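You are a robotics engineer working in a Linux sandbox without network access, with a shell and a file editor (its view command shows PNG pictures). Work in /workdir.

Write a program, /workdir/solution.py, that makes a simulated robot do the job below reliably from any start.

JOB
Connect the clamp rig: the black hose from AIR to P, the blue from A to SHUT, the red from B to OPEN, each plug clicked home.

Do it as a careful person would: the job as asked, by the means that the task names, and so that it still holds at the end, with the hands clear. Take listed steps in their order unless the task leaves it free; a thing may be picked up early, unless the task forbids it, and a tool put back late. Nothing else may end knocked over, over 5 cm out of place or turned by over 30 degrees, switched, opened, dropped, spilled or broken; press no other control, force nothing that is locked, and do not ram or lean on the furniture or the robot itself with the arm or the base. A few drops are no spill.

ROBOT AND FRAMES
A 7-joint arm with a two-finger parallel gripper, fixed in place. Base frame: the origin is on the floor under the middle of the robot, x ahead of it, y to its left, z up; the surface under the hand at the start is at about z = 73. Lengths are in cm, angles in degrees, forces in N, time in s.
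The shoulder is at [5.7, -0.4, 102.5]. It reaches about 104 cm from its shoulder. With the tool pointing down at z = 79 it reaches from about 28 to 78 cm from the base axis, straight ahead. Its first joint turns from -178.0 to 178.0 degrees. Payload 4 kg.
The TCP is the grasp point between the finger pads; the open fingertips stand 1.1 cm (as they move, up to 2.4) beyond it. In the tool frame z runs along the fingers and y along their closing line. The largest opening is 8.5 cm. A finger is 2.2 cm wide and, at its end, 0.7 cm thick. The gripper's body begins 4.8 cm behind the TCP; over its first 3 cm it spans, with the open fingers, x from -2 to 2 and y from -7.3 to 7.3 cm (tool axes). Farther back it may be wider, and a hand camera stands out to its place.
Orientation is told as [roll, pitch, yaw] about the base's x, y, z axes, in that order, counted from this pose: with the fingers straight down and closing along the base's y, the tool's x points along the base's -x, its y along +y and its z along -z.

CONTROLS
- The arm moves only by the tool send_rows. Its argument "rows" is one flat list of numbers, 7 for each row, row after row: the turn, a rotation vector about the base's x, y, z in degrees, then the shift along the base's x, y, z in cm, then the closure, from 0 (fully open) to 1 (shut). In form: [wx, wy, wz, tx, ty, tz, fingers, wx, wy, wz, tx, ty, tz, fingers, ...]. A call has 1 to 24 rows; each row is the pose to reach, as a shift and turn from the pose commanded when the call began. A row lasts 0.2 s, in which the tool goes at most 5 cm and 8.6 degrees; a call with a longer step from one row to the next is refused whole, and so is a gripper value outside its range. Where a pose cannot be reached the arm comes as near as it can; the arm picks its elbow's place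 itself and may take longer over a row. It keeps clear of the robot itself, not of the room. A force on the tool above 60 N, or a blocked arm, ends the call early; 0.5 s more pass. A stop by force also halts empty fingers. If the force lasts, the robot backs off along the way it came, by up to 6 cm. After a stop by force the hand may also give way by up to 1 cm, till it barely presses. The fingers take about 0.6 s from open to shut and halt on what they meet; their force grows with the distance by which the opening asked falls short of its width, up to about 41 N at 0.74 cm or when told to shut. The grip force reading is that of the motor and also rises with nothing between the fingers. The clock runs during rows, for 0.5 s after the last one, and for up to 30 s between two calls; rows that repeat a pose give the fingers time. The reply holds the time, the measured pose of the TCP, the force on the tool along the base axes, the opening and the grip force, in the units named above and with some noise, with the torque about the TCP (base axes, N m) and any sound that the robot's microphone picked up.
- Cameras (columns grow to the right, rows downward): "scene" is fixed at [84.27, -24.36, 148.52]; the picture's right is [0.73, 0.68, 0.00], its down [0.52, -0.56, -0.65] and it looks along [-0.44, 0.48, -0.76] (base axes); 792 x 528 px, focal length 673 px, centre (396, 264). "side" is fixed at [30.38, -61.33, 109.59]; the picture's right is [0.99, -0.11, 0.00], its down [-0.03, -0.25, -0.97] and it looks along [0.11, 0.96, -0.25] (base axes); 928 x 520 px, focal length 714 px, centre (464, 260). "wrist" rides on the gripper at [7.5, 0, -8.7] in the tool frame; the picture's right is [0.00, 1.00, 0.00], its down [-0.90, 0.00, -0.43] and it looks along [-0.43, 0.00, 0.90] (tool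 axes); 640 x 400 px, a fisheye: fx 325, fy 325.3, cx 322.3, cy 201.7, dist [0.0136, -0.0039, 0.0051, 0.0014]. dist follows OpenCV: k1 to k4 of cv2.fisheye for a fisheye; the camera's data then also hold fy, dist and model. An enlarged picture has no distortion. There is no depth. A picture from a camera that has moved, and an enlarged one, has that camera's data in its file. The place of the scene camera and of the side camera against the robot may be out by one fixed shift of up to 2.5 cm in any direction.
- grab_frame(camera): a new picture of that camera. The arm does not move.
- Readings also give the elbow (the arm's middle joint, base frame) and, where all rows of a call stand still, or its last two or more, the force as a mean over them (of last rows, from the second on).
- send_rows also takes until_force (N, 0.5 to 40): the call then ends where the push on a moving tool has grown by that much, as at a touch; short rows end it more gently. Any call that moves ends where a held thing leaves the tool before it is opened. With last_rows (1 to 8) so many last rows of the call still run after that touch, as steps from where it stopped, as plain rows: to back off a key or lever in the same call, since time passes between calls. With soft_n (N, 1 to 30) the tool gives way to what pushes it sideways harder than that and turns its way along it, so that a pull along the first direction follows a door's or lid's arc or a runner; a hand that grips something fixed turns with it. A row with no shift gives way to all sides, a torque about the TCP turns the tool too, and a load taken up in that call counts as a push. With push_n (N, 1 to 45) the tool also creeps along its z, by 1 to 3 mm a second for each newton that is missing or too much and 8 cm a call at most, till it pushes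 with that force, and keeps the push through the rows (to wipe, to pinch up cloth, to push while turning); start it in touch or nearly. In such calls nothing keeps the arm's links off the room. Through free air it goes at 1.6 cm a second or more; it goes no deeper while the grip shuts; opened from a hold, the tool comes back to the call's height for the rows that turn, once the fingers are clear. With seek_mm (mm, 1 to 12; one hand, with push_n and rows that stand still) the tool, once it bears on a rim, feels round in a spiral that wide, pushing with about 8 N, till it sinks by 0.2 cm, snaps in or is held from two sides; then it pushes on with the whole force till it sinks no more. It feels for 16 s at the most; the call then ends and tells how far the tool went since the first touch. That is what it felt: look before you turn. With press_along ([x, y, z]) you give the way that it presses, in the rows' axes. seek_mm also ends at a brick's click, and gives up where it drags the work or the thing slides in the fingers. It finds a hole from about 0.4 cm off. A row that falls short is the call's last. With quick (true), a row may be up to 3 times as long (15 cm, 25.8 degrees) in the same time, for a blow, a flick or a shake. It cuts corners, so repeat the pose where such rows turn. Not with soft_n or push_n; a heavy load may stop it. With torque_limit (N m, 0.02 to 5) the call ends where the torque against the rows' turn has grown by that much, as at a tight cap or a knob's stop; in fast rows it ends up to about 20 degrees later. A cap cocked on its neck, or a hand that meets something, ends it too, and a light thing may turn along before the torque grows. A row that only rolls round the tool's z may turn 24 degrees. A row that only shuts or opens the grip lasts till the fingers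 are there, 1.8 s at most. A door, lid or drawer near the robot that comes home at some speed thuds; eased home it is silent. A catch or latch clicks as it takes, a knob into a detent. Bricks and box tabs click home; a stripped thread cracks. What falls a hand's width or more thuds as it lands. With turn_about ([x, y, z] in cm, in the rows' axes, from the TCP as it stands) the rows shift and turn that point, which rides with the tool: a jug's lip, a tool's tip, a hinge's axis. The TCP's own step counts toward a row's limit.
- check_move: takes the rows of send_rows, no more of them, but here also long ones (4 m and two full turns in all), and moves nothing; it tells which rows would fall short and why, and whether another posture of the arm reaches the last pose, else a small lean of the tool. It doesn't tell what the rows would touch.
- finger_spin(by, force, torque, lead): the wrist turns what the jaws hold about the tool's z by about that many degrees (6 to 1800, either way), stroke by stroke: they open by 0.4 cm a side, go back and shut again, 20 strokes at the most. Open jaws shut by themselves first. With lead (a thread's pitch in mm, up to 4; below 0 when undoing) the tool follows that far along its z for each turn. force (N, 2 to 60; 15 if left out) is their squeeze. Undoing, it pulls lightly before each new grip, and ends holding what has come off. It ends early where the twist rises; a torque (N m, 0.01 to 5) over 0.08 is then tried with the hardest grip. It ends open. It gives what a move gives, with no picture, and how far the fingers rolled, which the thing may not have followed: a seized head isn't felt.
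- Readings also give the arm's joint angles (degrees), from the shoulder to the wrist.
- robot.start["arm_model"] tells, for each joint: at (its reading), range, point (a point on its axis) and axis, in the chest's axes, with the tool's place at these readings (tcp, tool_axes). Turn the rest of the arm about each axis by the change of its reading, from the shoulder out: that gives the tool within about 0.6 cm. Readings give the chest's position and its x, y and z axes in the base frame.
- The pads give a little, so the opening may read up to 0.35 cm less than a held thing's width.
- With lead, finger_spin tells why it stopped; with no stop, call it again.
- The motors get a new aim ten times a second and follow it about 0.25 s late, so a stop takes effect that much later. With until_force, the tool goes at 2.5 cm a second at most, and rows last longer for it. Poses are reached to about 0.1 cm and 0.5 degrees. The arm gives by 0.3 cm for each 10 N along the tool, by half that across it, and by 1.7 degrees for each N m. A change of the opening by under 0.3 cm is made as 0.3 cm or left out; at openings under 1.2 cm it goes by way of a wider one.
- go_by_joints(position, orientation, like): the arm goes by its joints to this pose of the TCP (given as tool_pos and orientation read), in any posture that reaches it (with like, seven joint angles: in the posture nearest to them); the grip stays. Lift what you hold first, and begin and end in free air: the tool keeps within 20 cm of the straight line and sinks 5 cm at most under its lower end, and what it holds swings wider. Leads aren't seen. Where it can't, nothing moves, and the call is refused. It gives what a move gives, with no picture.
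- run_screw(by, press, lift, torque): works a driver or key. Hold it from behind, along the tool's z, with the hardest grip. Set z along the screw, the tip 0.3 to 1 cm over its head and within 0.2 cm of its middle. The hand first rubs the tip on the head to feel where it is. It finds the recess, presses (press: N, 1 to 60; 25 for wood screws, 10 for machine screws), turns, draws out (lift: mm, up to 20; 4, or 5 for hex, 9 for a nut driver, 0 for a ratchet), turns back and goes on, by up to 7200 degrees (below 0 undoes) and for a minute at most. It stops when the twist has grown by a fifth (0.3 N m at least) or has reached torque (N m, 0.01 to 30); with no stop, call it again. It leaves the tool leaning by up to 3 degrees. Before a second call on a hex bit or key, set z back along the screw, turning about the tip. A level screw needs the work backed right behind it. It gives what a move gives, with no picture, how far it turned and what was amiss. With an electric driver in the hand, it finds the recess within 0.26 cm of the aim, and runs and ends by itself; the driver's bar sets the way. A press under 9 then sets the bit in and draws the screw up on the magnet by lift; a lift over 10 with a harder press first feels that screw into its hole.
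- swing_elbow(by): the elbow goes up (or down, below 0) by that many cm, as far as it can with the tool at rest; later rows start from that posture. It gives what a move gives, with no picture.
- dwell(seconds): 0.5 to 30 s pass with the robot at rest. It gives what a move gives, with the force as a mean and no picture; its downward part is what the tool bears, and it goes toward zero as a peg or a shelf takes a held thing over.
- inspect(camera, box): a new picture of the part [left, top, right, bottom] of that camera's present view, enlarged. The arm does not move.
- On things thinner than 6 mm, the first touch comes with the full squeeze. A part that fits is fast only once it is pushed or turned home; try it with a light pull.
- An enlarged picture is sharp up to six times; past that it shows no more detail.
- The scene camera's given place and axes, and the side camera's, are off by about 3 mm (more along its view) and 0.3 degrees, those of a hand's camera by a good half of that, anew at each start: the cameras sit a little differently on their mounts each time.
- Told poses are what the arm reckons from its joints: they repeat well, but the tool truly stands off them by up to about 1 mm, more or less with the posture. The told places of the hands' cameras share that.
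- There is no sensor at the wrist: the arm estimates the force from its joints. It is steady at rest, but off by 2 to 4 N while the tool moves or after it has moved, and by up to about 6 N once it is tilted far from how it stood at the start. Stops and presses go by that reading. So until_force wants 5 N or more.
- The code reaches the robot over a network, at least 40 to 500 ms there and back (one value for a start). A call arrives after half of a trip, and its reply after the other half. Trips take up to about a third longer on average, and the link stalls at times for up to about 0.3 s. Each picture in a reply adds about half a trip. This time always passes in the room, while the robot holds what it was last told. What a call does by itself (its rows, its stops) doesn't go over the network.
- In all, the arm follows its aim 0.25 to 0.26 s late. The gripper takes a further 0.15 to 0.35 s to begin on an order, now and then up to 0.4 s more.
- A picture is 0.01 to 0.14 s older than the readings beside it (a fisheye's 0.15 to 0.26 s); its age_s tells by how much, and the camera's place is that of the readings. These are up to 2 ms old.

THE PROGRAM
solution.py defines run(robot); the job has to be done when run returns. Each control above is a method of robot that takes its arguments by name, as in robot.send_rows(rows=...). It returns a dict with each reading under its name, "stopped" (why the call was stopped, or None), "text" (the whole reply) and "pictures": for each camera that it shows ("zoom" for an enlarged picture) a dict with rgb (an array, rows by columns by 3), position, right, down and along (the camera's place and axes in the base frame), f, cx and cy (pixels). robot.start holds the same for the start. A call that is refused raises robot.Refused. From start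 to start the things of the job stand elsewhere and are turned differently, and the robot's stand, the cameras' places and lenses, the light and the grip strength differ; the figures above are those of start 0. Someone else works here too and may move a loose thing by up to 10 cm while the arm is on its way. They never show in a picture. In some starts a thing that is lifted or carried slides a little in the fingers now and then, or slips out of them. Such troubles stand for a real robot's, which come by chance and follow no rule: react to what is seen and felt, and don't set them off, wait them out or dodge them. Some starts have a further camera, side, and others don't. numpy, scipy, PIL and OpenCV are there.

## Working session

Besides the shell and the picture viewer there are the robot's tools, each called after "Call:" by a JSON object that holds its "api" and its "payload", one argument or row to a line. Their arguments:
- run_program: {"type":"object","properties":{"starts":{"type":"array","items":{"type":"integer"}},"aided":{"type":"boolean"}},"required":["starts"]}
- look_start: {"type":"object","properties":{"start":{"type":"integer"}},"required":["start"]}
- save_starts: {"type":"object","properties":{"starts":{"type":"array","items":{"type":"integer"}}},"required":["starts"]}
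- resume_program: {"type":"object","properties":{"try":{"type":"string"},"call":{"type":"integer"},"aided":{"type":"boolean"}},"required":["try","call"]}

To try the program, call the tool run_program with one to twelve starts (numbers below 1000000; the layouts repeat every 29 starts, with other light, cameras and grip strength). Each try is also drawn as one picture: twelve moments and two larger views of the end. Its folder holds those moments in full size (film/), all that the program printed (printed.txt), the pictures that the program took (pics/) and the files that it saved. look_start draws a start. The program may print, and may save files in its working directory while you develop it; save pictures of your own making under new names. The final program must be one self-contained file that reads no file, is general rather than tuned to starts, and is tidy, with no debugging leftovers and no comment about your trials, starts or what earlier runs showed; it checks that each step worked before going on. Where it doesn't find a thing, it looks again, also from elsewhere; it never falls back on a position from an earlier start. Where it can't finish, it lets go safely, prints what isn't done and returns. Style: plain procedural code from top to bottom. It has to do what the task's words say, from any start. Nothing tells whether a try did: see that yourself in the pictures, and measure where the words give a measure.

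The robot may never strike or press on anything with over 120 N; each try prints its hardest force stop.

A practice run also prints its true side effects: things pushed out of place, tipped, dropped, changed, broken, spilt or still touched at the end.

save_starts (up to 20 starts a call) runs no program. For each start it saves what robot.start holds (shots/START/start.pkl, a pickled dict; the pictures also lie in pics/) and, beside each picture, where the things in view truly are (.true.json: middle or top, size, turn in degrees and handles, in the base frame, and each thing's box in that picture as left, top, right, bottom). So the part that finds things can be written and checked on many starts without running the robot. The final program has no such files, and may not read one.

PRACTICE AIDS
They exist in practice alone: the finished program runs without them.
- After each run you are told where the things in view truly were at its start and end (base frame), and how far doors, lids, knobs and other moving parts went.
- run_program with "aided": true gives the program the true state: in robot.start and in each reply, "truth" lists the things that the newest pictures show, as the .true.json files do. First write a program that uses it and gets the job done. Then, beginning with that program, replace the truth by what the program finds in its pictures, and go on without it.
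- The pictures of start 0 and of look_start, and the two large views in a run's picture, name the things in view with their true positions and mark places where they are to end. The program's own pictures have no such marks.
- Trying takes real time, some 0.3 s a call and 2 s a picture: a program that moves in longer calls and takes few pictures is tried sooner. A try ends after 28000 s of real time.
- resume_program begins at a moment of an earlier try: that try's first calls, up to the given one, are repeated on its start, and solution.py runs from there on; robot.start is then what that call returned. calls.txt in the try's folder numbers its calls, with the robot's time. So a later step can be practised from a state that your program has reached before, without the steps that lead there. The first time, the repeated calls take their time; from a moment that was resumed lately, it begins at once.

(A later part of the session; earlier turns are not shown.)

```bash
cd /workdir; cat src/b_vision.py
```

```text
# ---------------------------------------------------------------- pictures

def view_of(picture, distance):
    """A picture with its camera and its colour maps, for things at about this distance."""
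    u, _, vt = np.linalg.svd(np.array([picture[k] for k in ("right", "down", "along")], float))
    scale = picture["f"] / distance
    view = {"eye": np.array(picture["position"], float), "axes": u @ vt, "scale": scale,
            "focal": np.array([picture["f"], picture.get("fy", picture["f"])]),
            "centre": np.array([picture["cx"], picture["cy"]]),
            "dist": picture["dist"] if picture.get("model") == "fisheye" else None}
    rgb = picture["rgb"].astype(np.float32)
    log = np.log(blur(rgb, 0.7) + 8)
    r, g, b = cv2.split(log)
    red = ramp(r - g, 0.45, 0.8) * ramp(g - b, 0.75, 0.5)
    blue = ramp(b - r, 0.3, 0.7) * ramp(b - g, 0.0, 0.12)
    brass = ramp(g - b, 0.22, 0.5) * ramp(r - g, -0.05, 0.08) * (1 - red)
    light = log.max(2)
    green = ramp(g - (r + b) / 2, 0.04, 0.14)
    black = ramp(np.float32(np.percentile(light[::4, ::4], 65)) - light, 0.1, 1.2) ** 0.8
    black *= (1 - 0.8 * green) * (1 - red) * (1 - blue) * (1 - brass)
    view.update(red=red, blue=blue, black=black, brass=brass, rgb=rgb)
    return view


def blur(image, sigma):
    return cv2.GaussianBlur(image, (0, 0), max(sigma, 0.3))


def project(view, points):
    q = (points - view["eye"]) @ view["axes"].T
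    if view["dist"] is None:
        gain = 1 / np.maximum(q[..., 2], 1e-3)
    else:
        radius = np.hypot(q[..., 0], q[..., 1]) + 1e-9
        theta = np.arctan2(radius, q[..., 2])
        gain = theta * np.polyval([*view["dist"][::-1], 1], theta ** 2) / radius
    return view["centre"] + view["focal"] * q[..., :2] * gain[..., None]


def sample(view, image, points, outside=0.0):
    """The image's values where the points show."""
    pixels = project(view, points).astype(np.float32).reshape(-1, 2)
    count = len(pixels)
    pixels = np.vstack([pixels, np.zeros((-count % 1024, 2), np.float32)]).reshape(-1, 1024, 2)
    values = cv2.remap(image, pixels.clip(-9, 9999), None, cv2.INTER_LINEAR, borderValue=(outside,) * 3)
    return values.reshape(-1, *image.shape[2:])[:count].reshape(*points.shape[:-1], *image.shape[2:])


def facing(view, centres, axes):
    """For turned parts: their frames, as rows (axis, towards the camera, sideways)."""
    sight = view["eye"] - centres
    near = unit(sight - dot(sight, axes) * axes)
    return np.stack([axes, near, np.cross(axes, near)], -2)


def edge_model(faces, rings, sides, spacing):
    """The edges of a turned part as rows of (place, near, near if seen from beyond, side, on a circle)."""
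    rows = []
    for place, radius, inner, way in faces + [(*ring, ring[1], 1) for ring in rings]:
        count = int(3 * radius / spacing) + 2
        for side in radius * np.sin(np.radians(np.linspace(-68, 68, count))):
            rim = np.sqrt(radius ** 2 - side ** 2)
            in_sight = np.sqrt(inner ** 2 - side ** 2) if abs(side) < inner else -rim
            rows.append((place, *(rim, in_sight)[::way], side, 1))
    for start, end, radius in sides:
        for place in np.arange(start + spacing / 2, end, spacing):
            rows += [(place, 0, 0, radius, 0), (place, 0, 0, -radius, 0)]
    return np.array(rows, float)


PLUG_EDGES = edge_model(PLUG_FACES, PLUG_RINGS, PLUG_SIDES + [BODY_SIDE], 0.2)
HELD_EDGES = edge_model(PLUG_FACES, PLUG_RINGS, PLUG_SIDES, 0.1)
SOCKET_EDGES = edge_model(SOCKET_FACES, SOCKET_RINGS, SOCKET_SIDES, 0.2)


def edge_points(view, model, centres, axes):
    """The points and tangents of a turned part's edges, for each of its poses."""
    place, near, near_beyond, side, circle = model.T
    near = np.where(dot(view["eye"] - centres, axes) > place, near_beyond, near)
    frames = facing(view, centres, axes)
    points = np.stack(np.broadcast_arrays(place, near, side), -1) @ frames
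    tangents = np.stack(np.broadcast_arrays(1 - circle, -side * circle, near * circle), -1) @ frames
    return centres[..., None, :] + points, tangents


def edge_score(view, model, centres, axes, gap):
    """Mean contrast across the edges of a turned part, for each of its poses."""
    if gap not in view:
        view[gap] = blur(view["rgb"], 0.7 * gap * view["scale"])
    points, tangents = edge_points(view, model, centres, axes)
    normals = gap * unit(np.cross(tangents, points - view["eye"]))
    step = sample(view, view[gap], points + normals, np.nan) - sample(view, view[gap], points - normals, np.nan)
    contrast = np.nan_to_num(np.linalg.norm(step, axis=-1))
    return 0.4 * np.log1p(contrast / 20).mean(-1)


def plug_template():
    """Rows of (along, near, side, weight of the hose's colour, weight of brass)."""
    patches = [((-1.1, -0.4, 0.4, 1.1), (-0.45, 0, 0.45), 0.7, 1.0, 0.0),
               ((-1.0, 0.0, 1.0), (-1.0, 1.0), 0.0, -0.7, 0.0),
               ((-1.55, -1.8), (-0.25, 0, 0.25), 0.45, -0.3, 0.7),
               ((-1.75,), (-0.85, 0.85), 0.0, -0.2, -0.3),
               ((-2.4, -3.0), (0,), 0.3, 0.3, -0.2),
               ((-2.7,), (-0.75, 0.75), 0.0, -0.2, 0.0),
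               ((1.9, 2.3), (0,), 0.3, -0.3, 0.0)]
    return np.array([(place, np.sqrt(max(radius ** 2 - side ** 2, 0)), side,
                      colour / len(places) / len(sides), brass / len(places) / len(sides))
                     for places, sides, radius, colour, brass in patches
                     for place in places for side in sides])


PLUG_TEMPLATE = plug_template()


def colour_score(views, colour, centres, axes):
    """How much the colours look like a plug (0 to 2), for each pose."""
    total = 0
    for view in views:
        if (colour, "pair") not in view:
            view[colour, "pair"] = blur(np.dstack([view[colour], view["brass"]]), 0.08 * view["scale"])
        spots = centres[..., None, :] + PLUG_TEMPLATE[:, :3] @ facing(view, centres, axes)
        total = total + np.sum(sample(view, view[colour, "pair"], spots) * PLUG_TEMPLATE[:, 3:], (-1, -2))
    return total / len(views)


def plug_score(views, colour, centres, axes):
    """How much colours and edges together look like a plug, for each pose."""
    edges = np.mean([edge_score(view, PLUG_EDGES, centres, axes, 0.05) for view in views], 0)
    return colour_score(views, colour, centres, axes) + 6 * edges


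def fit_plug(views, colour, plug):
    """The pose near this one that fits best, first by colours and then by edges too, and its score."""
    for score, shift, tilt in ((colour_score, 0.25, 0.12), (plug_score, 0.1, 0.05)):
        first, second = across(plug[1])

        def poses(x):
            return plug[0] + x[..., :3], unit(plug[1] + x[..., 3:4] * first + x[..., 4:5] * second)

        best, mark = maximise(lambda x: score(views, colour, *poses(x)), [shift] * 3 + [tilt] * 2, 9, 160)
        plug = poses(best)
    return plug, mark


def ferrule_votes(views, colour, points):
    """How well the views agree that a brass ferrule, with this colour beside it, is at each of the points."""
    votes = 0
    for view in views:
        if (colour, "ferrules") not in view:
            size = 2 * int(1.5 * view["scale"]) + 1
            beside = cv2.dilate(blur(view[colour], 0.4 * view["scale"]), np.ones((size, size), np.uint8))
            brass = blur(view["brass"], 0.3 * view["scale"]) - 0.8 * blur(view["brass"], 0.8 * view["scale"])
            view[colour, "ferrules"] = np.sqrt((brass * beside).clip(0, 0.5))
        votes = votes + sample(view, view[colour, "ferrules"], points)
    return votes


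def guess_plugs(views, colour, middle, reach, height):
    """Rough plugs within reach of middle and up to this height over the table, the likeliest first."""
    steps = np.arange(-reach, reach + 0.1, 0.4)
    grid = lattice(middle[0] + steps, middle[1] + steps, TABLE_Z + np.arange(0.6, height, 0.4))
    votes = ndimage.gaussian_filter(ferrule_votes(views, colour, grid), 0.5)
    peaks = (votes == ndimage.maximum_filter(votes, 3)) & (votes > 0)
    nudges = lattice(*[np.linspace(-0.3, 0.3, 7)] * 3).reshape(-1, 3)
    order = np.arange(400)
    slope = 0.45 - 1.45 * (order + 0.5) / len(order)
    axes = heading(137.5 * order) * np.sqrt(1 - slope ** 2)[:, None] + slope[:, None] * UP
    guesses = []
    for peak in grid[peaks][np.argsort(-votes[peaks])[:100]]:
        ferrule = peak + nudges[ferrule_votes(views, colour, peak + nudges).argmax()]
        centres = ferrule - PLUG_FERRULE * axes
        marks = colour_score(views, colour, centres, axes) - 2 * ramp(centres[:, 2] - TABLE_Z, 0.3, -0.5)
        for _ in range(2):
            best = marks.argmax()
            guesses.append((marks[best], (centres[best], axes[best])))
            marks = np.where(axes @ axes[best] > 0.8, -1, marks)
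    return [plug for _, plug in sorted(guesses, key=lambda guess: -guess[0])]


def find_plugs(views, colour, middle, reach, known):
    """The plugs of this colour, other than the known ones, that the views agree on within reach of middle."""
    guesses = [plug for plug in guess_plugs(views, colour, middle, reach, 13) if is_apart(plug, known)]
    plugs = []
    for plug, mark in sorted((fit_plug(views, colour, plug) for plug in guesses[:8]), key=lambda fit: -fit[1]):
        if mark > PLUG_MARK and is_apart(plug, known + plugs):
            plugs.append(plug)
    return plugs[:2 - len(known)]


def is_apart(plug, others):
    """Whether the plug overlaps none of the others."""
    places = np.linspace(PLUG_REAR, PLUG_FRONT, 9)[:, None]
    points = (plug[0] + places * plug[1])[:, None]
    return all(np.linalg.norm(points - (centre + places * axis), axis=-1).min() > 1.0 for centre, axis in others)


def socket_spots(view):
    """A map that is high on brass patches of a socket's size."""
    if "spots" not in view:
        view["spots"] = blur(view["brass"], 0.5 * view["scale"]) - blur(view["brass"], 1.6 * view["scale"])
    return view["spots"]


def rig_score(views, rigs):
    """How well all six sockets fall on brass, for each row of rig poses."""
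    tops = rig_sockets(rigs) - 1.0 * UP
    found = np.mean([sample(view, socket_spots(view), tops) for view in views], 0)
    return np.sqrt(found.clip(0, 1)).mean(-1)


def rig_sockets(rigs):
    axes = Rotation.from_euler("z", rigs[:, 3:], degrees=True).as_matrix()
    return rigs[:, None, :3] + np.array(list(SOCKETS.values())) @ axes.transpose(0, 2, 1)


def search_rig(views, middle, reach):
    """The rig's rough pose within reach of middle, from the pattern of its sockets, and its score."""
    steps = np.arange(-reach - 12, reach + 12, 0.4)
    grid = lattice(middle[0] + steps, middle[1] + steps, [TABLE_Z + 5.2])[:, :, 0]
    found = np.mean([sample(view, socket_spots(view), grid) for view in views], 0)
    found = np.sqrt(blur(found, 1.0).clip(0, 0.3))
    guesses = []
    for yaw in range(0, 360, 3):
        cells = np.rint(on_rig(np.array([0, 0, 0, yaw]), list(SOCKETS.values()))[:, :2] / 0.4).astype(int)
        total = sum(np.roll(found, -cell, (0, 1)) for cell in cells)
        place = grid.reshape(-1, 3)[total.argmax()]
        guesses.append((total.max(), np.array([place[0], place[1], TABLE_Z, yaw])))
    rig = max(guesses, key=lambda guess: guess[0])[1]
    shift, mark = maximise(lambda x: rig_score(views, rig + x), [0.3, 0.3, 0.3, 2.0])
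    return rig + shift, mark


def fit_rig(views, rig):
    """The rig's pose near this one that fits the edges of its sockets best."""
    for gap, spread in ((0.12, 0.2), (0.04, 0.05)):
        def score(x):
            tops = rig_sockets(rig + x)
            return sum(edge_score(view, SOCKET_EDGES, tops, UP + 0 * tops, gap).mean(-1) for view in views)

        rig = rig + maximise(score, [spread, spread, spread, 5 * spread], 7, 120)[0]
    return rig


def fit_socket(views, top):
    """The top of the socket that the views show near this place, and its score."""
    def score(tops, gap):
        return np.mean([edge_score(view, SOCKET_EDGES, tops, UP + 0 * tops, gap) for view in views], 0)

    steps = np.arange(-0.6, 0.61, 0.08)
    tops = top + lattice(steps, steps, steps[2:-2]).reshape(-1, 3)
    top = tops[np.argmax(score(tops, 0.06) - 0.05 * np.linalg.norm(tops - top, axis=1))]
    for gap in (0.04, 0.02):
        shift, mark = maximise(lambda x: score(top + x, gap), [2 * gap] * 3, 7, 120)
        top = top + shift
    return top, mark


def fit_held(view, colour, expected):
    """The plug between the pads and its score; expected and the answer are in the tool's frame."""
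    position, axes = view["tool"]
    rear = expected[0] - PLUG_FRONT * expected[1]
    sight = unit(rear - (view["eye"] - position) @ axes)
    shifts = np.array([np.cross([0, 1.0, 0], sight), sight, [0, 1.0, 0]])
    pitch = np.arctan2(expected[1][0], expected[1][2])

    def poses(x):
        """Rows of (across the view, along the view, sideways, pitch, swing) about the body's rear face."""
        angles = pitch + np.radians(x[..., 3])
        axis = unit(np.stack([np.sin(angles), np.radians(x[..., 4]), np.cos(angles)], -1))
        return rear * [1, 0, 1] + x[..., :3] @ shifts + PLUG_FRONT * axis, axis

    def score(x, gap):
        centre, axis = poses(x)
        plug = position + centre @ axes.T, axis @ axes.T
        return colour_score([view], colour, *plug) + 12 * edge_score(view, HELD_EDGES, *plug, gap)

    fits = []
    for tilt in (0, -10, 10, -22, 22, -38, 38):
        tries = lattice(np.arange(-2, 2, 0.06), np.arange(-1.6, 1.7, 0.4), [-0.12, 0, 0.12], [tilt], [0]).reshape(-1, 5)
        start = tries[np.argmax(score(tries, 0.06) - 0.2 * np.linalg.norm(tries[:, :2], axis=1))]
        shift, mark = maximise(lambda x: score(start + x, 0.04), [0.04, 0.2, 0.06, 4, 1.5], 7, 120)
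        fits.append((mark, start + shift))
    start = max(fits, key=lambda fit: fit[0])[1]
    shift, mark = maximise(lambda x: score(start + x, 0.022), [0.02, 0.08, 0.02, 3, 0.6], 14, 200)
    return poses(start + shift), mark


def find_wall(views, place, away):
    """The straight edge beyond this place, roughly towards away, where the table meets something darker.

    It is given as (outward normal, distance along it), or None where there is no such edge.
    """
    normals = heading(away + np.arange(-70, 71, 2.0))
    outs, alongs = np.arange(3, 60, 1.0), np.arange(-45, 46, 1.5)
    points = at_height(place, TABLE_Z) + (outs[:, None, None, None] * normals[:, None]
                                          + alongs[:, None] * np.cross(UP, normals)[:, None])
    marks = 0
    for view in views:
        light = sample(view, np.log(blur(view["rgb"][..., 1], 2.0) + 8), points, np.nan)
        drops = np.minimum(light[:-6] - light[4:-2], light[2:-4] - light[6:])
        marks = marks + np.nan_to_num(drops).clip(-0.3, 0.3).mean(-1)
    out, direction = np.unravel_index(marks.argmax(), marks.shape)
    normal = normals[direction]
    return (normal, place @ normal + outs[out + 3]) if marks.max() > WALL_MARK else None
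```

```bash
cd /workdir; cat src/c_plan.py src/d_motion.py
```

```text
# ---------------------------------------------------------------- poses and paths

def twist(axes):
    """The yaw that the tool would have if it were tilted to point straight down."""
    x, z = axes[..., 0], axes[..., 2]
    return bearing((z - UP) * x[..., 2:] / (z[..., 2:] - 1) - x)


def upright_tool(yaw):
    forward = -heading(yaw)
    return np.stack([forward, np.cross(-UP, forward), -UP + 0 * forward], -1)


def winding(pose):
    """How far the last joint is turned from its upper limit, which lies at about 0."""
    return (bearing(pose[0] - SHOULDER) - twist(pose[1])) % 360


def within_reach(position, nearest, farthest):
    """The position, drawn in or out to this range of distances from the arm's first axis."""
    radius = span(position, SHOULDER)[..., None]
    return position + heading(bearing(position - SHOULDER)) * (radius.clip(nearest, farthest) - radius)


def blend(pose, other, part):
    """The poses that lie this part of the way from one to the other."""
    return pose[0] + part * (other[0] - pose[0]), turn(part * turn_between(pose[1], other[1])) @ pose[1]


def along(poses):
    """The poses with others in between."""
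    return [blend(a, b, part) for a, b in zip(poses, poses[1:]) for part in (0, 0.35, 0.7)] + poses[-1:]


def orbit(pivot, start, end, arc, spin):
    """Upright poses from the start pose to the end position that go round the pivot by arc and turn by spin."""
    poses = []
    for part in np.linspace(0, 1, 2 + int(max(abs(arc) / 30, abs(spin) / 60)))[1:]:
        radius = span(start[0], pivot) * (1 - part) + span(end, pivot) * part
        position = pivot + radius * heading(bearing(start[0] - pivot) + part * arc)
        poses.append((at_height(position, start[0][2] * (1 - part) + end[2] * part),
                      upright_tool(twist(start[1]) + part * spin)))
    return poses


def holding(plug, side, hold):
    """The tool's pose when it has the plug as in hold and leans off the plug's axis towards side."""
    def frame(axis, towards):
        towards = unit(towards - dot(towards, axis) * axis)
        return np.stack(np.broadcast_arrays(axis, towards, np.cross(axis, towards)), -1)

    axes = frame(plug[1], side) @ np.swapaxes(frame(hold[1], np.cross([0, 1.0, 0], hold[1])), -1, -2)
    return plug[0] - (axes @ hold[0][..., None])[..., 0], axes


def pad_hold(pitch, depth):
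    """A plug in the tool's frame, at this pitch to the fingers and so deep inside the pads' corner."""
    sin, cos = np.sin(np.radians(pitch)), np.cos(np.radians(pitch))
    axis, side = np.array([sin, 0, cos]), np.array([cos, 0, -sin])
    return PAD_CORNER + depth * side + min(depth * sin / cos - min(0.6, depth / sin / cos / 2), 0.5) * axis, axis


def seated_plug(rig, socket):
    return on_rig(rig, SOCKETS[socket]) + PLUG_FRONT * UP, -UP


def over_socket(top, height, lean, hold):
    """The tool's pose with the plug upright and its tip this high over a socket's top."""
    return holding((top + (PLUG_TIP + height) * UP, -UP), heading(lean), hold)


def way_in(pose, axis):
    """The poses by which the empty hand comes down to this one at a plug: high and upright, near, there."""
    steep = max(-axis[2], 0)
    back = unit((1 - steep) * UP - steep * pose[1][..., 2])
    near = pose[0] + 6.5 * back, pose[1]
    high = within_reach(at_height(near[0] + 5 * back, HIGH_Z), 30, 58)
    return [(high, upright_tool(twist(pose[1]))), near, pose]


# ---------------------------------------------------------------- what is in the way

def arch(plug, other):
    """Points on the hose between two plugs."""
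    t = np.linspace(0, 1, 40)[:, None]
    a, b = plug[0] + PLUG_REAR * plug[1], other[0] + PLUG_REAR * other[1]
    spread = 2.5 * heading(bearing(b - a))
    for pull in np.arange(4, 30):
        c, d = a - pull * plug[1] - spread, b - pull * other[1] + spread
        points = (1 - t) ** 3 * a + 3 * t * (1 - t) ** 2 * c + 3 * t ** 2 * (1 - t) * d + t ** 3 * b
        if np.linalg.norm(np.diff(points, axis=0), axis=1).sum() > HOSE_LENGTH:
            break
    return points


def balls(points, radius):
    return np.column_stack([points, np.full(len(points), radius)])


def plug_balls(plug):
    return balls(plug[0] + np.array([-1.6, -0.8, 0, 0.8])[:, None] * plug[1], 0.72)


def obstacles(rig, seated, socket=None):
    """Balls (x, y, z, radius) for what is hard, less the given socket, and for the hoses that are in place."""
    tops = [(x, y, top) for x0, x1, y0, y1, top in BLOCKS
            for x in np.linspace(x0, x1, int(x1 - x0) + 2) for y in np.linspace(y0, y1, int(y1 - y0) + 2)]
    hard = [balls(on_rig(rig, tops), 0.0)]
    hard += [balls(on_rig(rig, [top]) - 0.7 * UP, 0.8) for name, top in SOCKETS.items() if name != socket]
    hard += [plug_balls(seated_plug(rig, name)) for name in seated if name != socket]
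    soft = [np.zeros((1, 4))]
    soft += [balls(arch(seated_plug(rig, a), seated_plug(rig, b)), 0.3) for _, a, b in HOSES if {a, b} <= seated]
    return np.vstack(hard), np.vstack(soft)


def floor_under(rig, points, blocks=()):
    """The height of the table, the rig's plate or one of these blocks under the points."""
    x, y, _ = np.moveaxis((points - rig[:3]) @ turn(rig[3] * UP), -1, 0)
    heights = [top * (x > x0 - 0.3) * (x < x1 + 0.3) * (y > y0 - 0.3) * (y < y1 + 0.3)
               for x0, x1, y0, y1, top in [PLATE, *blocks]]
    return rig[2] + np.max(heights, 0)


def hand_boxes():
    """The hand, its fingers GAP apart, as boxes of (x, |y|, z) ranges."""
    fingers = np.array(FINGER_BOXES) + np.array([0, 0, 1, 1, 0, 0]) * GAP / 2
    return np.vstack([fingers, BODY_BOXES]).reshape(-1, 3, 2).astype(np.float32)


def clearance(pose, things):
    """The least gap between the hand and the balls; it is below zero where they overlap."""
    x, y, z = np.moveaxis((things[:, :3] - pose[0][..., None, :]) @ pose[1], -1, 0).astype(np.float32)
    y, least = abs(y), np.inf
    for (x0, x1), (y0, y1), (z0, z1) in hand_boxes():
        sideways = np.maximum(y0 - y, y - y1) if y0 else y - y1
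        outside = np.maximum(np.maximum(x0 - x, x - x1), np.maximum(z0 - z, z - z1))
        least = np.minimum(least, np.maximum(outside, sideways))
    return np.min(least - things[:, 3], -1)


# ---------------------------------------------------------------- choosing a grasp

def reach_cost(pose):
    """0 where the arm takes the pose with ease, and 20 or more where it cannot."""
    line = pose[0] - WRIST_TO_TCP * pose[1][..., 2] - SHOULDER
    length = np.linalg.norm(line, axis=-1, keepdims=True)
    line = unit(line)
    foot = (UPPER_ARM ** 2 - FOREARM ** 2 + length ** 2) / (2 * length)
    radius = np.sqrt(np.maximum(UPPER_ARM ** 2 - foot ** 2, 0))
    rise = unit(UP - dot(UP, line) * line)
    bend = 180
    for swivel in (-40, -20, 0, 20, 40):
        out = np.cos(np.radians(swivel)) * rise + np.sin(np.radians(swivel)) * np.cross(line, rise)
        forearm = (length - foot) * line - radius * out
        bend = np.minimum(bend, angle_between(forearm, pose[1][..., 2]) + 0.15 * abs(swivel))
    return (np.interp(length[..., 0], [25, 26, 33, 67, 72, 73], [22, 2, 0, 0, 1, 21])
            + np.interp(bend, [105, 116, 122], [0, 1.5, 21.5]))


def path_cost(rig, poses, hard, soft):
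    """How hard the poses are to reach, and how near they bring the hand to things."""
    corners = np.array([(x, sign * y, z) for xs, ys, zs in hand_boxes()
                        for x in xs for y in ys for z in zs for sign in (-1, 1)])
    worst = 0
    for pose in poses:
        points = pose[0][..., None, :] + corners @ np.swapaxes(pose[1], -1, -2)
        height = points[..., 2] - floor_under(rig, points)
        tips, rest = height[..., :32].min(-1), height[..., 32:].min(-1)
        gap = np.minimum(clearance(pose, hard), rest - 0.4)
        worst = np.maximum(worst, np.stack([
            reach_cost(pose), 20 * ramp(tips, 0.05, -0.3), np.interp(gap, [-0.2, 0.3, 1.3], [22.5, 2.5, 0]),
            4 * ramp(clearance(pose, soft), 1.0, -0.5)]))
    return worst.sum(0)


def footprint_cost(views, pose):
    """How much hose the pictures show where the fingertips would come down."""
    spots = np.array([(x, sign * (GAP / 2 + y), 2.3) for x in (-1, -0.5) for y in (-0.1, 0.4, 0.8) for sign in (-1, 1)])
    points = pose[0][..., None, :] + spots @ np.swapaxes(pose[1], -1, -2)
    seen = [sample(view, view["red"] + view["blue"] + ramp(view["black"], 0.5, 0.9), points) for view in views]
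    return 10 * np.min(seen, 0).mean(-1)


def take_costs(rig, seated, plug, others, holds, views):
    """The sides from which the hand may come at a plug, and the cost of each for each hold."""
    hard, soft = obstacles(rig, seated)
    hard = np.vstack([hard] + [plug_balls(other) for other in others])
    if plug[1][2] < -0.5:
        soft = np.vstack([soft] + [balls(arch(plug, other), 0.0) for other in others])
    level, tilted = across(plug[1])
    sides = heading(BEARINGS)[:, :2] @ np.array([level, tilted])
    sides = sides[sides[:, 2] > -0.65]
    costs = []
    for hold in holds:
        pose = holding(plug, sides, hold)
        cost = path_cost(rig, along(way_in(pose, plug[1])), hard, soft)
        costs.append(cost if plug[1][2] < -0.5 else cost + footprint_cost(views, pose) + 2 * (1 - sides[:, 2]))
    return sides, np.array(costs)


def push_cost(rig, seated, socket, partner, hold, leans, heights):
    """The cost of bringing a plug, held so, down into the socket with the hand leaning towards these bearings."""
    hard, soft = obstacles(rig, seated, socket)
    if partner in seated:
        soft = np.vstack([soft, balls(arch(seated_plug(rig, socket), seated_plug(rig, partner)), 0.0)])
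    pose = holding(seated_plug(rig, socket), heading(leans), hold)
    above = [(pose[0] + height * UP, pose[1]) for height in heights]
    return path_cost(rig, along(way_in(pose, -UP))[1:] + above, hard, soft)


def standing_costs(rig, seated, socket):
    """A grid of places round a socket, and how hard it would be to take a plug that stood about there."""
    steps = np.arange(-10.5, 10.6, 1.5)
    spots = on_rig(rig, SOCKETS[socket]) + np.stack(np.meshgrid(steps, steps, [0], indexing="ij"), -1)[:, :, 0]
    spots[..., 2] = floor_under(rig, spots, BLOCKS) + PLUG_TIP
    hard, soft = obstacles(rig, seated | {socket})
    sides = heading(BEARINGS[::2])
    costs = [path_cost(rig, [holding((spots[:, :, None], -UP), sides, pad_hold(pitch, 0.8))], hard, soft) + extra
             for pitch, extra in ((36, 0.0), (22, 1.5))]
    costs = np.min(costs, (0, -1)).clip(0, 8) + 4 * (spots[..., 2] > rig[2] + 5)
    return spots, ndimage.gaussian_filter(costs, 0.7)


def tether_arc(rig, seated, socket, partner, plug):
    """The way round its seated end, as a signed angle, by which a hose's free end best gets to its socket."""
    pivot, end = on_rig(rig, SOCKETS[partner]), at_height(on_rig(rig, SOCKETS[socket]), TETHER_Z)
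    start, soft = (at_height(plug[0], TETHER_Z), TOOL_DOWN), obstacles(rig, seated)[1]

    def cost(arc):
        gap = min(span(position, soft).min() for position, _ in orbit(pivot, start, end, arc, 0))
        return abs(arc) / 100 + 2 * ramp(gap, 5, 1)

    arc = (bearing(end - pivot) - bearing(plug[0] - pivot)) % 360
    return min(arc, arc - 360, key=cost)


def grasp_options(rig, seated, socket, partner, plugs, views):
    """Ways to take one of the free plugs and push it into the socket, the best first."""
    top, tethered = on_rig(rig, SOCKETS[socket]), partner in seated
    chord = bearing(on_rig(rig, SOCKETS[partner]) - top)
    shapes = [(pitch, depth) for pitch in (21, 27, 33, 39, 45, 51, 57, 63) for depth in (0.5, 0.8)]
    holds = [pad_hold(*shape) for shape in shapes]
    heights = [3, 8] if tethered or not seated else [8, 18, CARRY_Z - TABLE_Z - 8]
    pushes = np.array([push_cost(rig, seated, socket, partner, hold, BEARINGS, heights)
                       + abs(pitch - 40) / 20 + 2 * (0.8 - depth) for hold, (pitch, depth) in zip(holds, shapes)])
    spots, standing = standing_costs(rig, seated, socket) if not tethered else (None, None)
    options = []
    for plug in plugs:
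        others = [seated_plug(rig, partner)] if tethered else [other for other in plugs if other is not plug]
        sides, takes = take_costs(rig, seated, plug, others, holds, views)
        costs = takes[:, :, None] + pushes[:, None]
        for other in others:
            apart = other[0] - plug[0]
            loops = BEARINGS + np.degrees(np.arctan2(np.cross(sides, plug[1]) @ apart, sides @ apart))[:, None]
            costs += (wrap(loops - chord) / 90) ** 2
            if not tethered:
                landings = top + 6.7 * heading(loops) - 2 * heading(BEARINGS)
                costs += ndimage.map_coordinates(standing, np.moveaxis((landings - spots[0, 0]) / 1.5, -1, 0)[:2], order=1)
        taking = holding(plug, sides, holds[6])
        winds = winding(taking)[:, None] + 0 * BEARINGS
        pushing = over_socket(top, 0, BEARINGS, holds[6])
        if tethered:
            arc = tether_arc(rig, seated, socket, partner, plug)
            spins = arc + wrap(twist(pushing[1]) - twist(taking[1])[:, None] - arc)
            winds = (winds - spins / 2) % 360 + spins / 2
            beyond = np.maximum(abs(winds - 180), abs(winds - spins - 180)) - 175
            costs += np.interp(beyond, [0, 35, 45], [0, 1.5, 20])
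        else:
            arc = 0
            spins = wrap(bearing(pushing[0] - SHOULDER) - bearing(plug[0] - SHOULDER)) + winds - winding(pushing)
        for i, j in zip(*np.nonzero(costs.min(0) < TOO_COSTLY)):
            k = costs[:, i, j].argmin()
            options.append({"cost": costs[k, i, j], "plug": plug, "side": sides[i], "hold": holds[k],
                            "lean": BEARINGS[j], "wind": winds[i, j], "spin": spins[i, j], "arc": arc})
    return sorted(options, key=lambda option: option["cost"])


def carry_path(rig, seated, socket, partner, option):
    """The poses from a plug's grasp to its hovering over the socket."""
    plug, top = option["plug"], on_rig(rig, SOCKETS[socket])
    high, near, take = way_in(holding(plug, option["side"], option["hold"]), plug[1])
    drawn = take[0] + 1.5 * UP, take[1]
    hover = over_socket(top, HOVER, option["lean"], option["hold"])
    if partner in seated:
        lifted = at_height(near[0], TETHER_Z), high[1]
        pivot, end = on_rig(rig, SOCKETS[partner]), at_height(hover[0], TETHER_Z)
        arc = option["arc"] + wrap(bearing(end - pivot) - bearing(lifted[0] - pivot) - option["arc"])
        spin = option["spin"] + wrap(twist(hover[1]) - twist(high[1]) - option["spin"])
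        return [drawn, near, lifted] + orbit(pivot, lifted, end, arc, spin) + [hover]
    stage = within_reach(at_height(high[0], CARRY_Z), 38, 46)
    spin = option["spin"] + wrap(twist(hover[1]) - twist(high[1]) - option["spin"])
    above = at_height(hover[0], CARRY_Z if seated else HIGH_Z), hover[1]
    return [drawn, near, high] + orbit(SHOULDER, high, stage, 0, spin) + [(stage, hover[1]), above, hover]


# ---------------------------------------------------------------- moving and looking

def new_cell(robot):
    """What the program knows: the robot's last reply, its hand camera, the rig and the plugs that are home."""
    cell = {"robot": robot, "reply": robot.start, "closure": 0.0, "lens_shift": 0.0,
            "rig": None, "seated": set(), "homes": {}, "failed": []}
    position, axes = tool_pose(cell)
    cell["lens"] = view_of(robot.start["pictures"]["wrist"], 30)
    cell["mount"] = (cell["lens"]["eye"] - position) @ axes, cell["lens"]["axes"] @ axes
    return cell


def tool_pose(cell):
    axes = Rotation.from_euler("xyz", cell["reply"]["orientation"], degrees=True).as_matrix()
    return np.array(cell["reply"]["tool_pos"], float), axes @ TOOL_DOWN


def rows_from(start, poses, closure):
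    rows, last = [], np.zeros(3)
    for position, axes in poses:
        short = turn_between(start[1], axes)
        last = min(short, short - 360 * unit(short), key=lambda vector: np.linalg.norm(vector - last))
        rows += [*last, *(position - start[0]), closure]
    return [float(value) for value in rows]


def move(cell, poses, step=4.0, rest=1, **limits):
    """Take the tool through the poses in rows of at most this length.  True if nothing stopped it."""
    path = [tool_pose(cell)]
    for pose in poses:
        last = path[-1]
        count = 1 + int(max(np.linalg.norm(pose[0] - last[0]) / step,
                            np.linalg.norm(turn_between(last[1], pose[1])) / min(8.0, 3 * step)))
        path += [blend(last, pose, (k + 1) / count) for k in range(count)]
    path += path[-1:] * rest
    for k in range(0, len(path) - 1, 22):
        cell["reply"] = cell["robot"].send_rows(rows=rows_from(path[k], path[k + 1:k + 23], cell["closure"]), **limits)
        if cell["reply"]["stopped"] or "out of reach" in cell["reply"]["text"]:
            return False
    return True


def shift(cell, vector, **options):
    position, axes = tool_pose(cell)
    return move(cell, [(position + vector, axes)], **options)


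def set_opening(cell, opening):
    cell["closure"] = 1 - opening / FULL_OPENING
    move(cell, [], rest=3)


def has_plug(cell):
    return cell["closure"] == 1 and abs(cell["reply"]["width"] - 2 * BODY_SIDE[2]) < 0.2


def in_reach(cell, poses):
    return "every row is in reach" in cell["robot"].check_move(rows=rows_from(tool_pose(cell), poses, 0.0))["text"]


def rise(cell):
    """Draw the hand back and up, till it is upright and over everything."""
    pose = tool_pose(cell)
    if pose[0][2] < HIGH_Z - 1 or pose[1][2, 2] > -0.99:
        high, near, _ = way_in(pose, -UP)
        if pose[0][2] < TETHER_Z and not move(cell, [near], step=2.0, rest=0):
            shift(cell, 5 * UP, step=2.0)
        if not move(cell, [high]):
            by_joints(cell, high)


def by_joints(cell, pose):
    """Go to a high pose by the joints, ending with the elbow up."""
    angles = Rotation.from_matrix(pose[1] @ TOOL_DOWN).as_euler("xyz", degrees=True)
    like = [bearing(pose[0] - SHOULDER), 15, 0, 90, 0, 75, 180 - winding(pose)]
    cell["reply"] = cell["robot"].go_by_joints(position=pose[0].tolist(), orientation=angles.tolist(),
                                               like=[float(angle) for angle in like])


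def travel(cell, pose, wind):
    """Go over everything to a high and upright pose, with the last joint wound as told."""
    rise(cell)
    start = tool_pose(cell)
    wound = 180 - cell["reply"]["joint angles"][6]
    wound += wrap(winding(start) - wound)
    arc = wrap(bearing(pose[0] - SHOULDER) - bearing(start[0] - SHOULDER))
    spin = arc + wound - wind - wrap(winding(pose) - wind)
    if not move(cell, orbit(SHOULDER, start, pose[0], arc, spin), rest=2):
        rise(cell)
        by_joints(cell, pose)


def look(cell, target, radius):
    """A view by the hand's camera, enlarged to show this radius round the target."""
    (position, axes), (place, aim) = tool_pose(cell), cell["mount"]
    lens = dict(cell["lens"], eye=position + axes @ place, axes=aim @ axes.T)
    distance, size = np.linalg.norm(target - lens["eye"]), np.array(lens["rgb"].shape[1::-1])
    half = max(int(lens["focal"][0] * np.arctan(radius / distance)), 54)
    if 2 * half < size[1]:
        middle = project(lens, target).clip(half, size - half).astype(int)
        box = [*(middle - half).tolist(), *(middle + half).tolist()]
        view = view_of(cell["robot"].inspect(camera="wrist", box=box)["pictures"]["zoom"], distance)
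    else:
        view = view_of(cell["robot"].grab_frame(camera="wrist")["pictures"]["wrist"], distance)
    axes = view["axes"].T @ aim
    view["tool"] = view["eye"] - axes @ place, axes
    view["eye"] = view["eye"] + cell["lens_shift"] * axes[:, 2]
    return view


def survey(cell, middle, target, radius, aside):
    """Views of the target from three places high over middle, the outer two this far to either side."""
    out = bearing(middle - SHOULDER)
    places = [within_reach(at_height(middle + ahead * heading(out) + left * heading(out + 90), HIGH_Z), 28, 62)
              for ahead, left in ((0, -aside), (0.55 * aside, 0), (0, aside))]
    if span(places[2], tool_pose(cell)[0]) < span(places[0], tool_pose(cell)[0]):
        places.reverse()
    views, cell["closure"] = [], 0.0
    for place in places:
        travel(cell, (place, upright_tool(out - 180)), 180)
        views.append(look(cell, target, radius))
    return views
```

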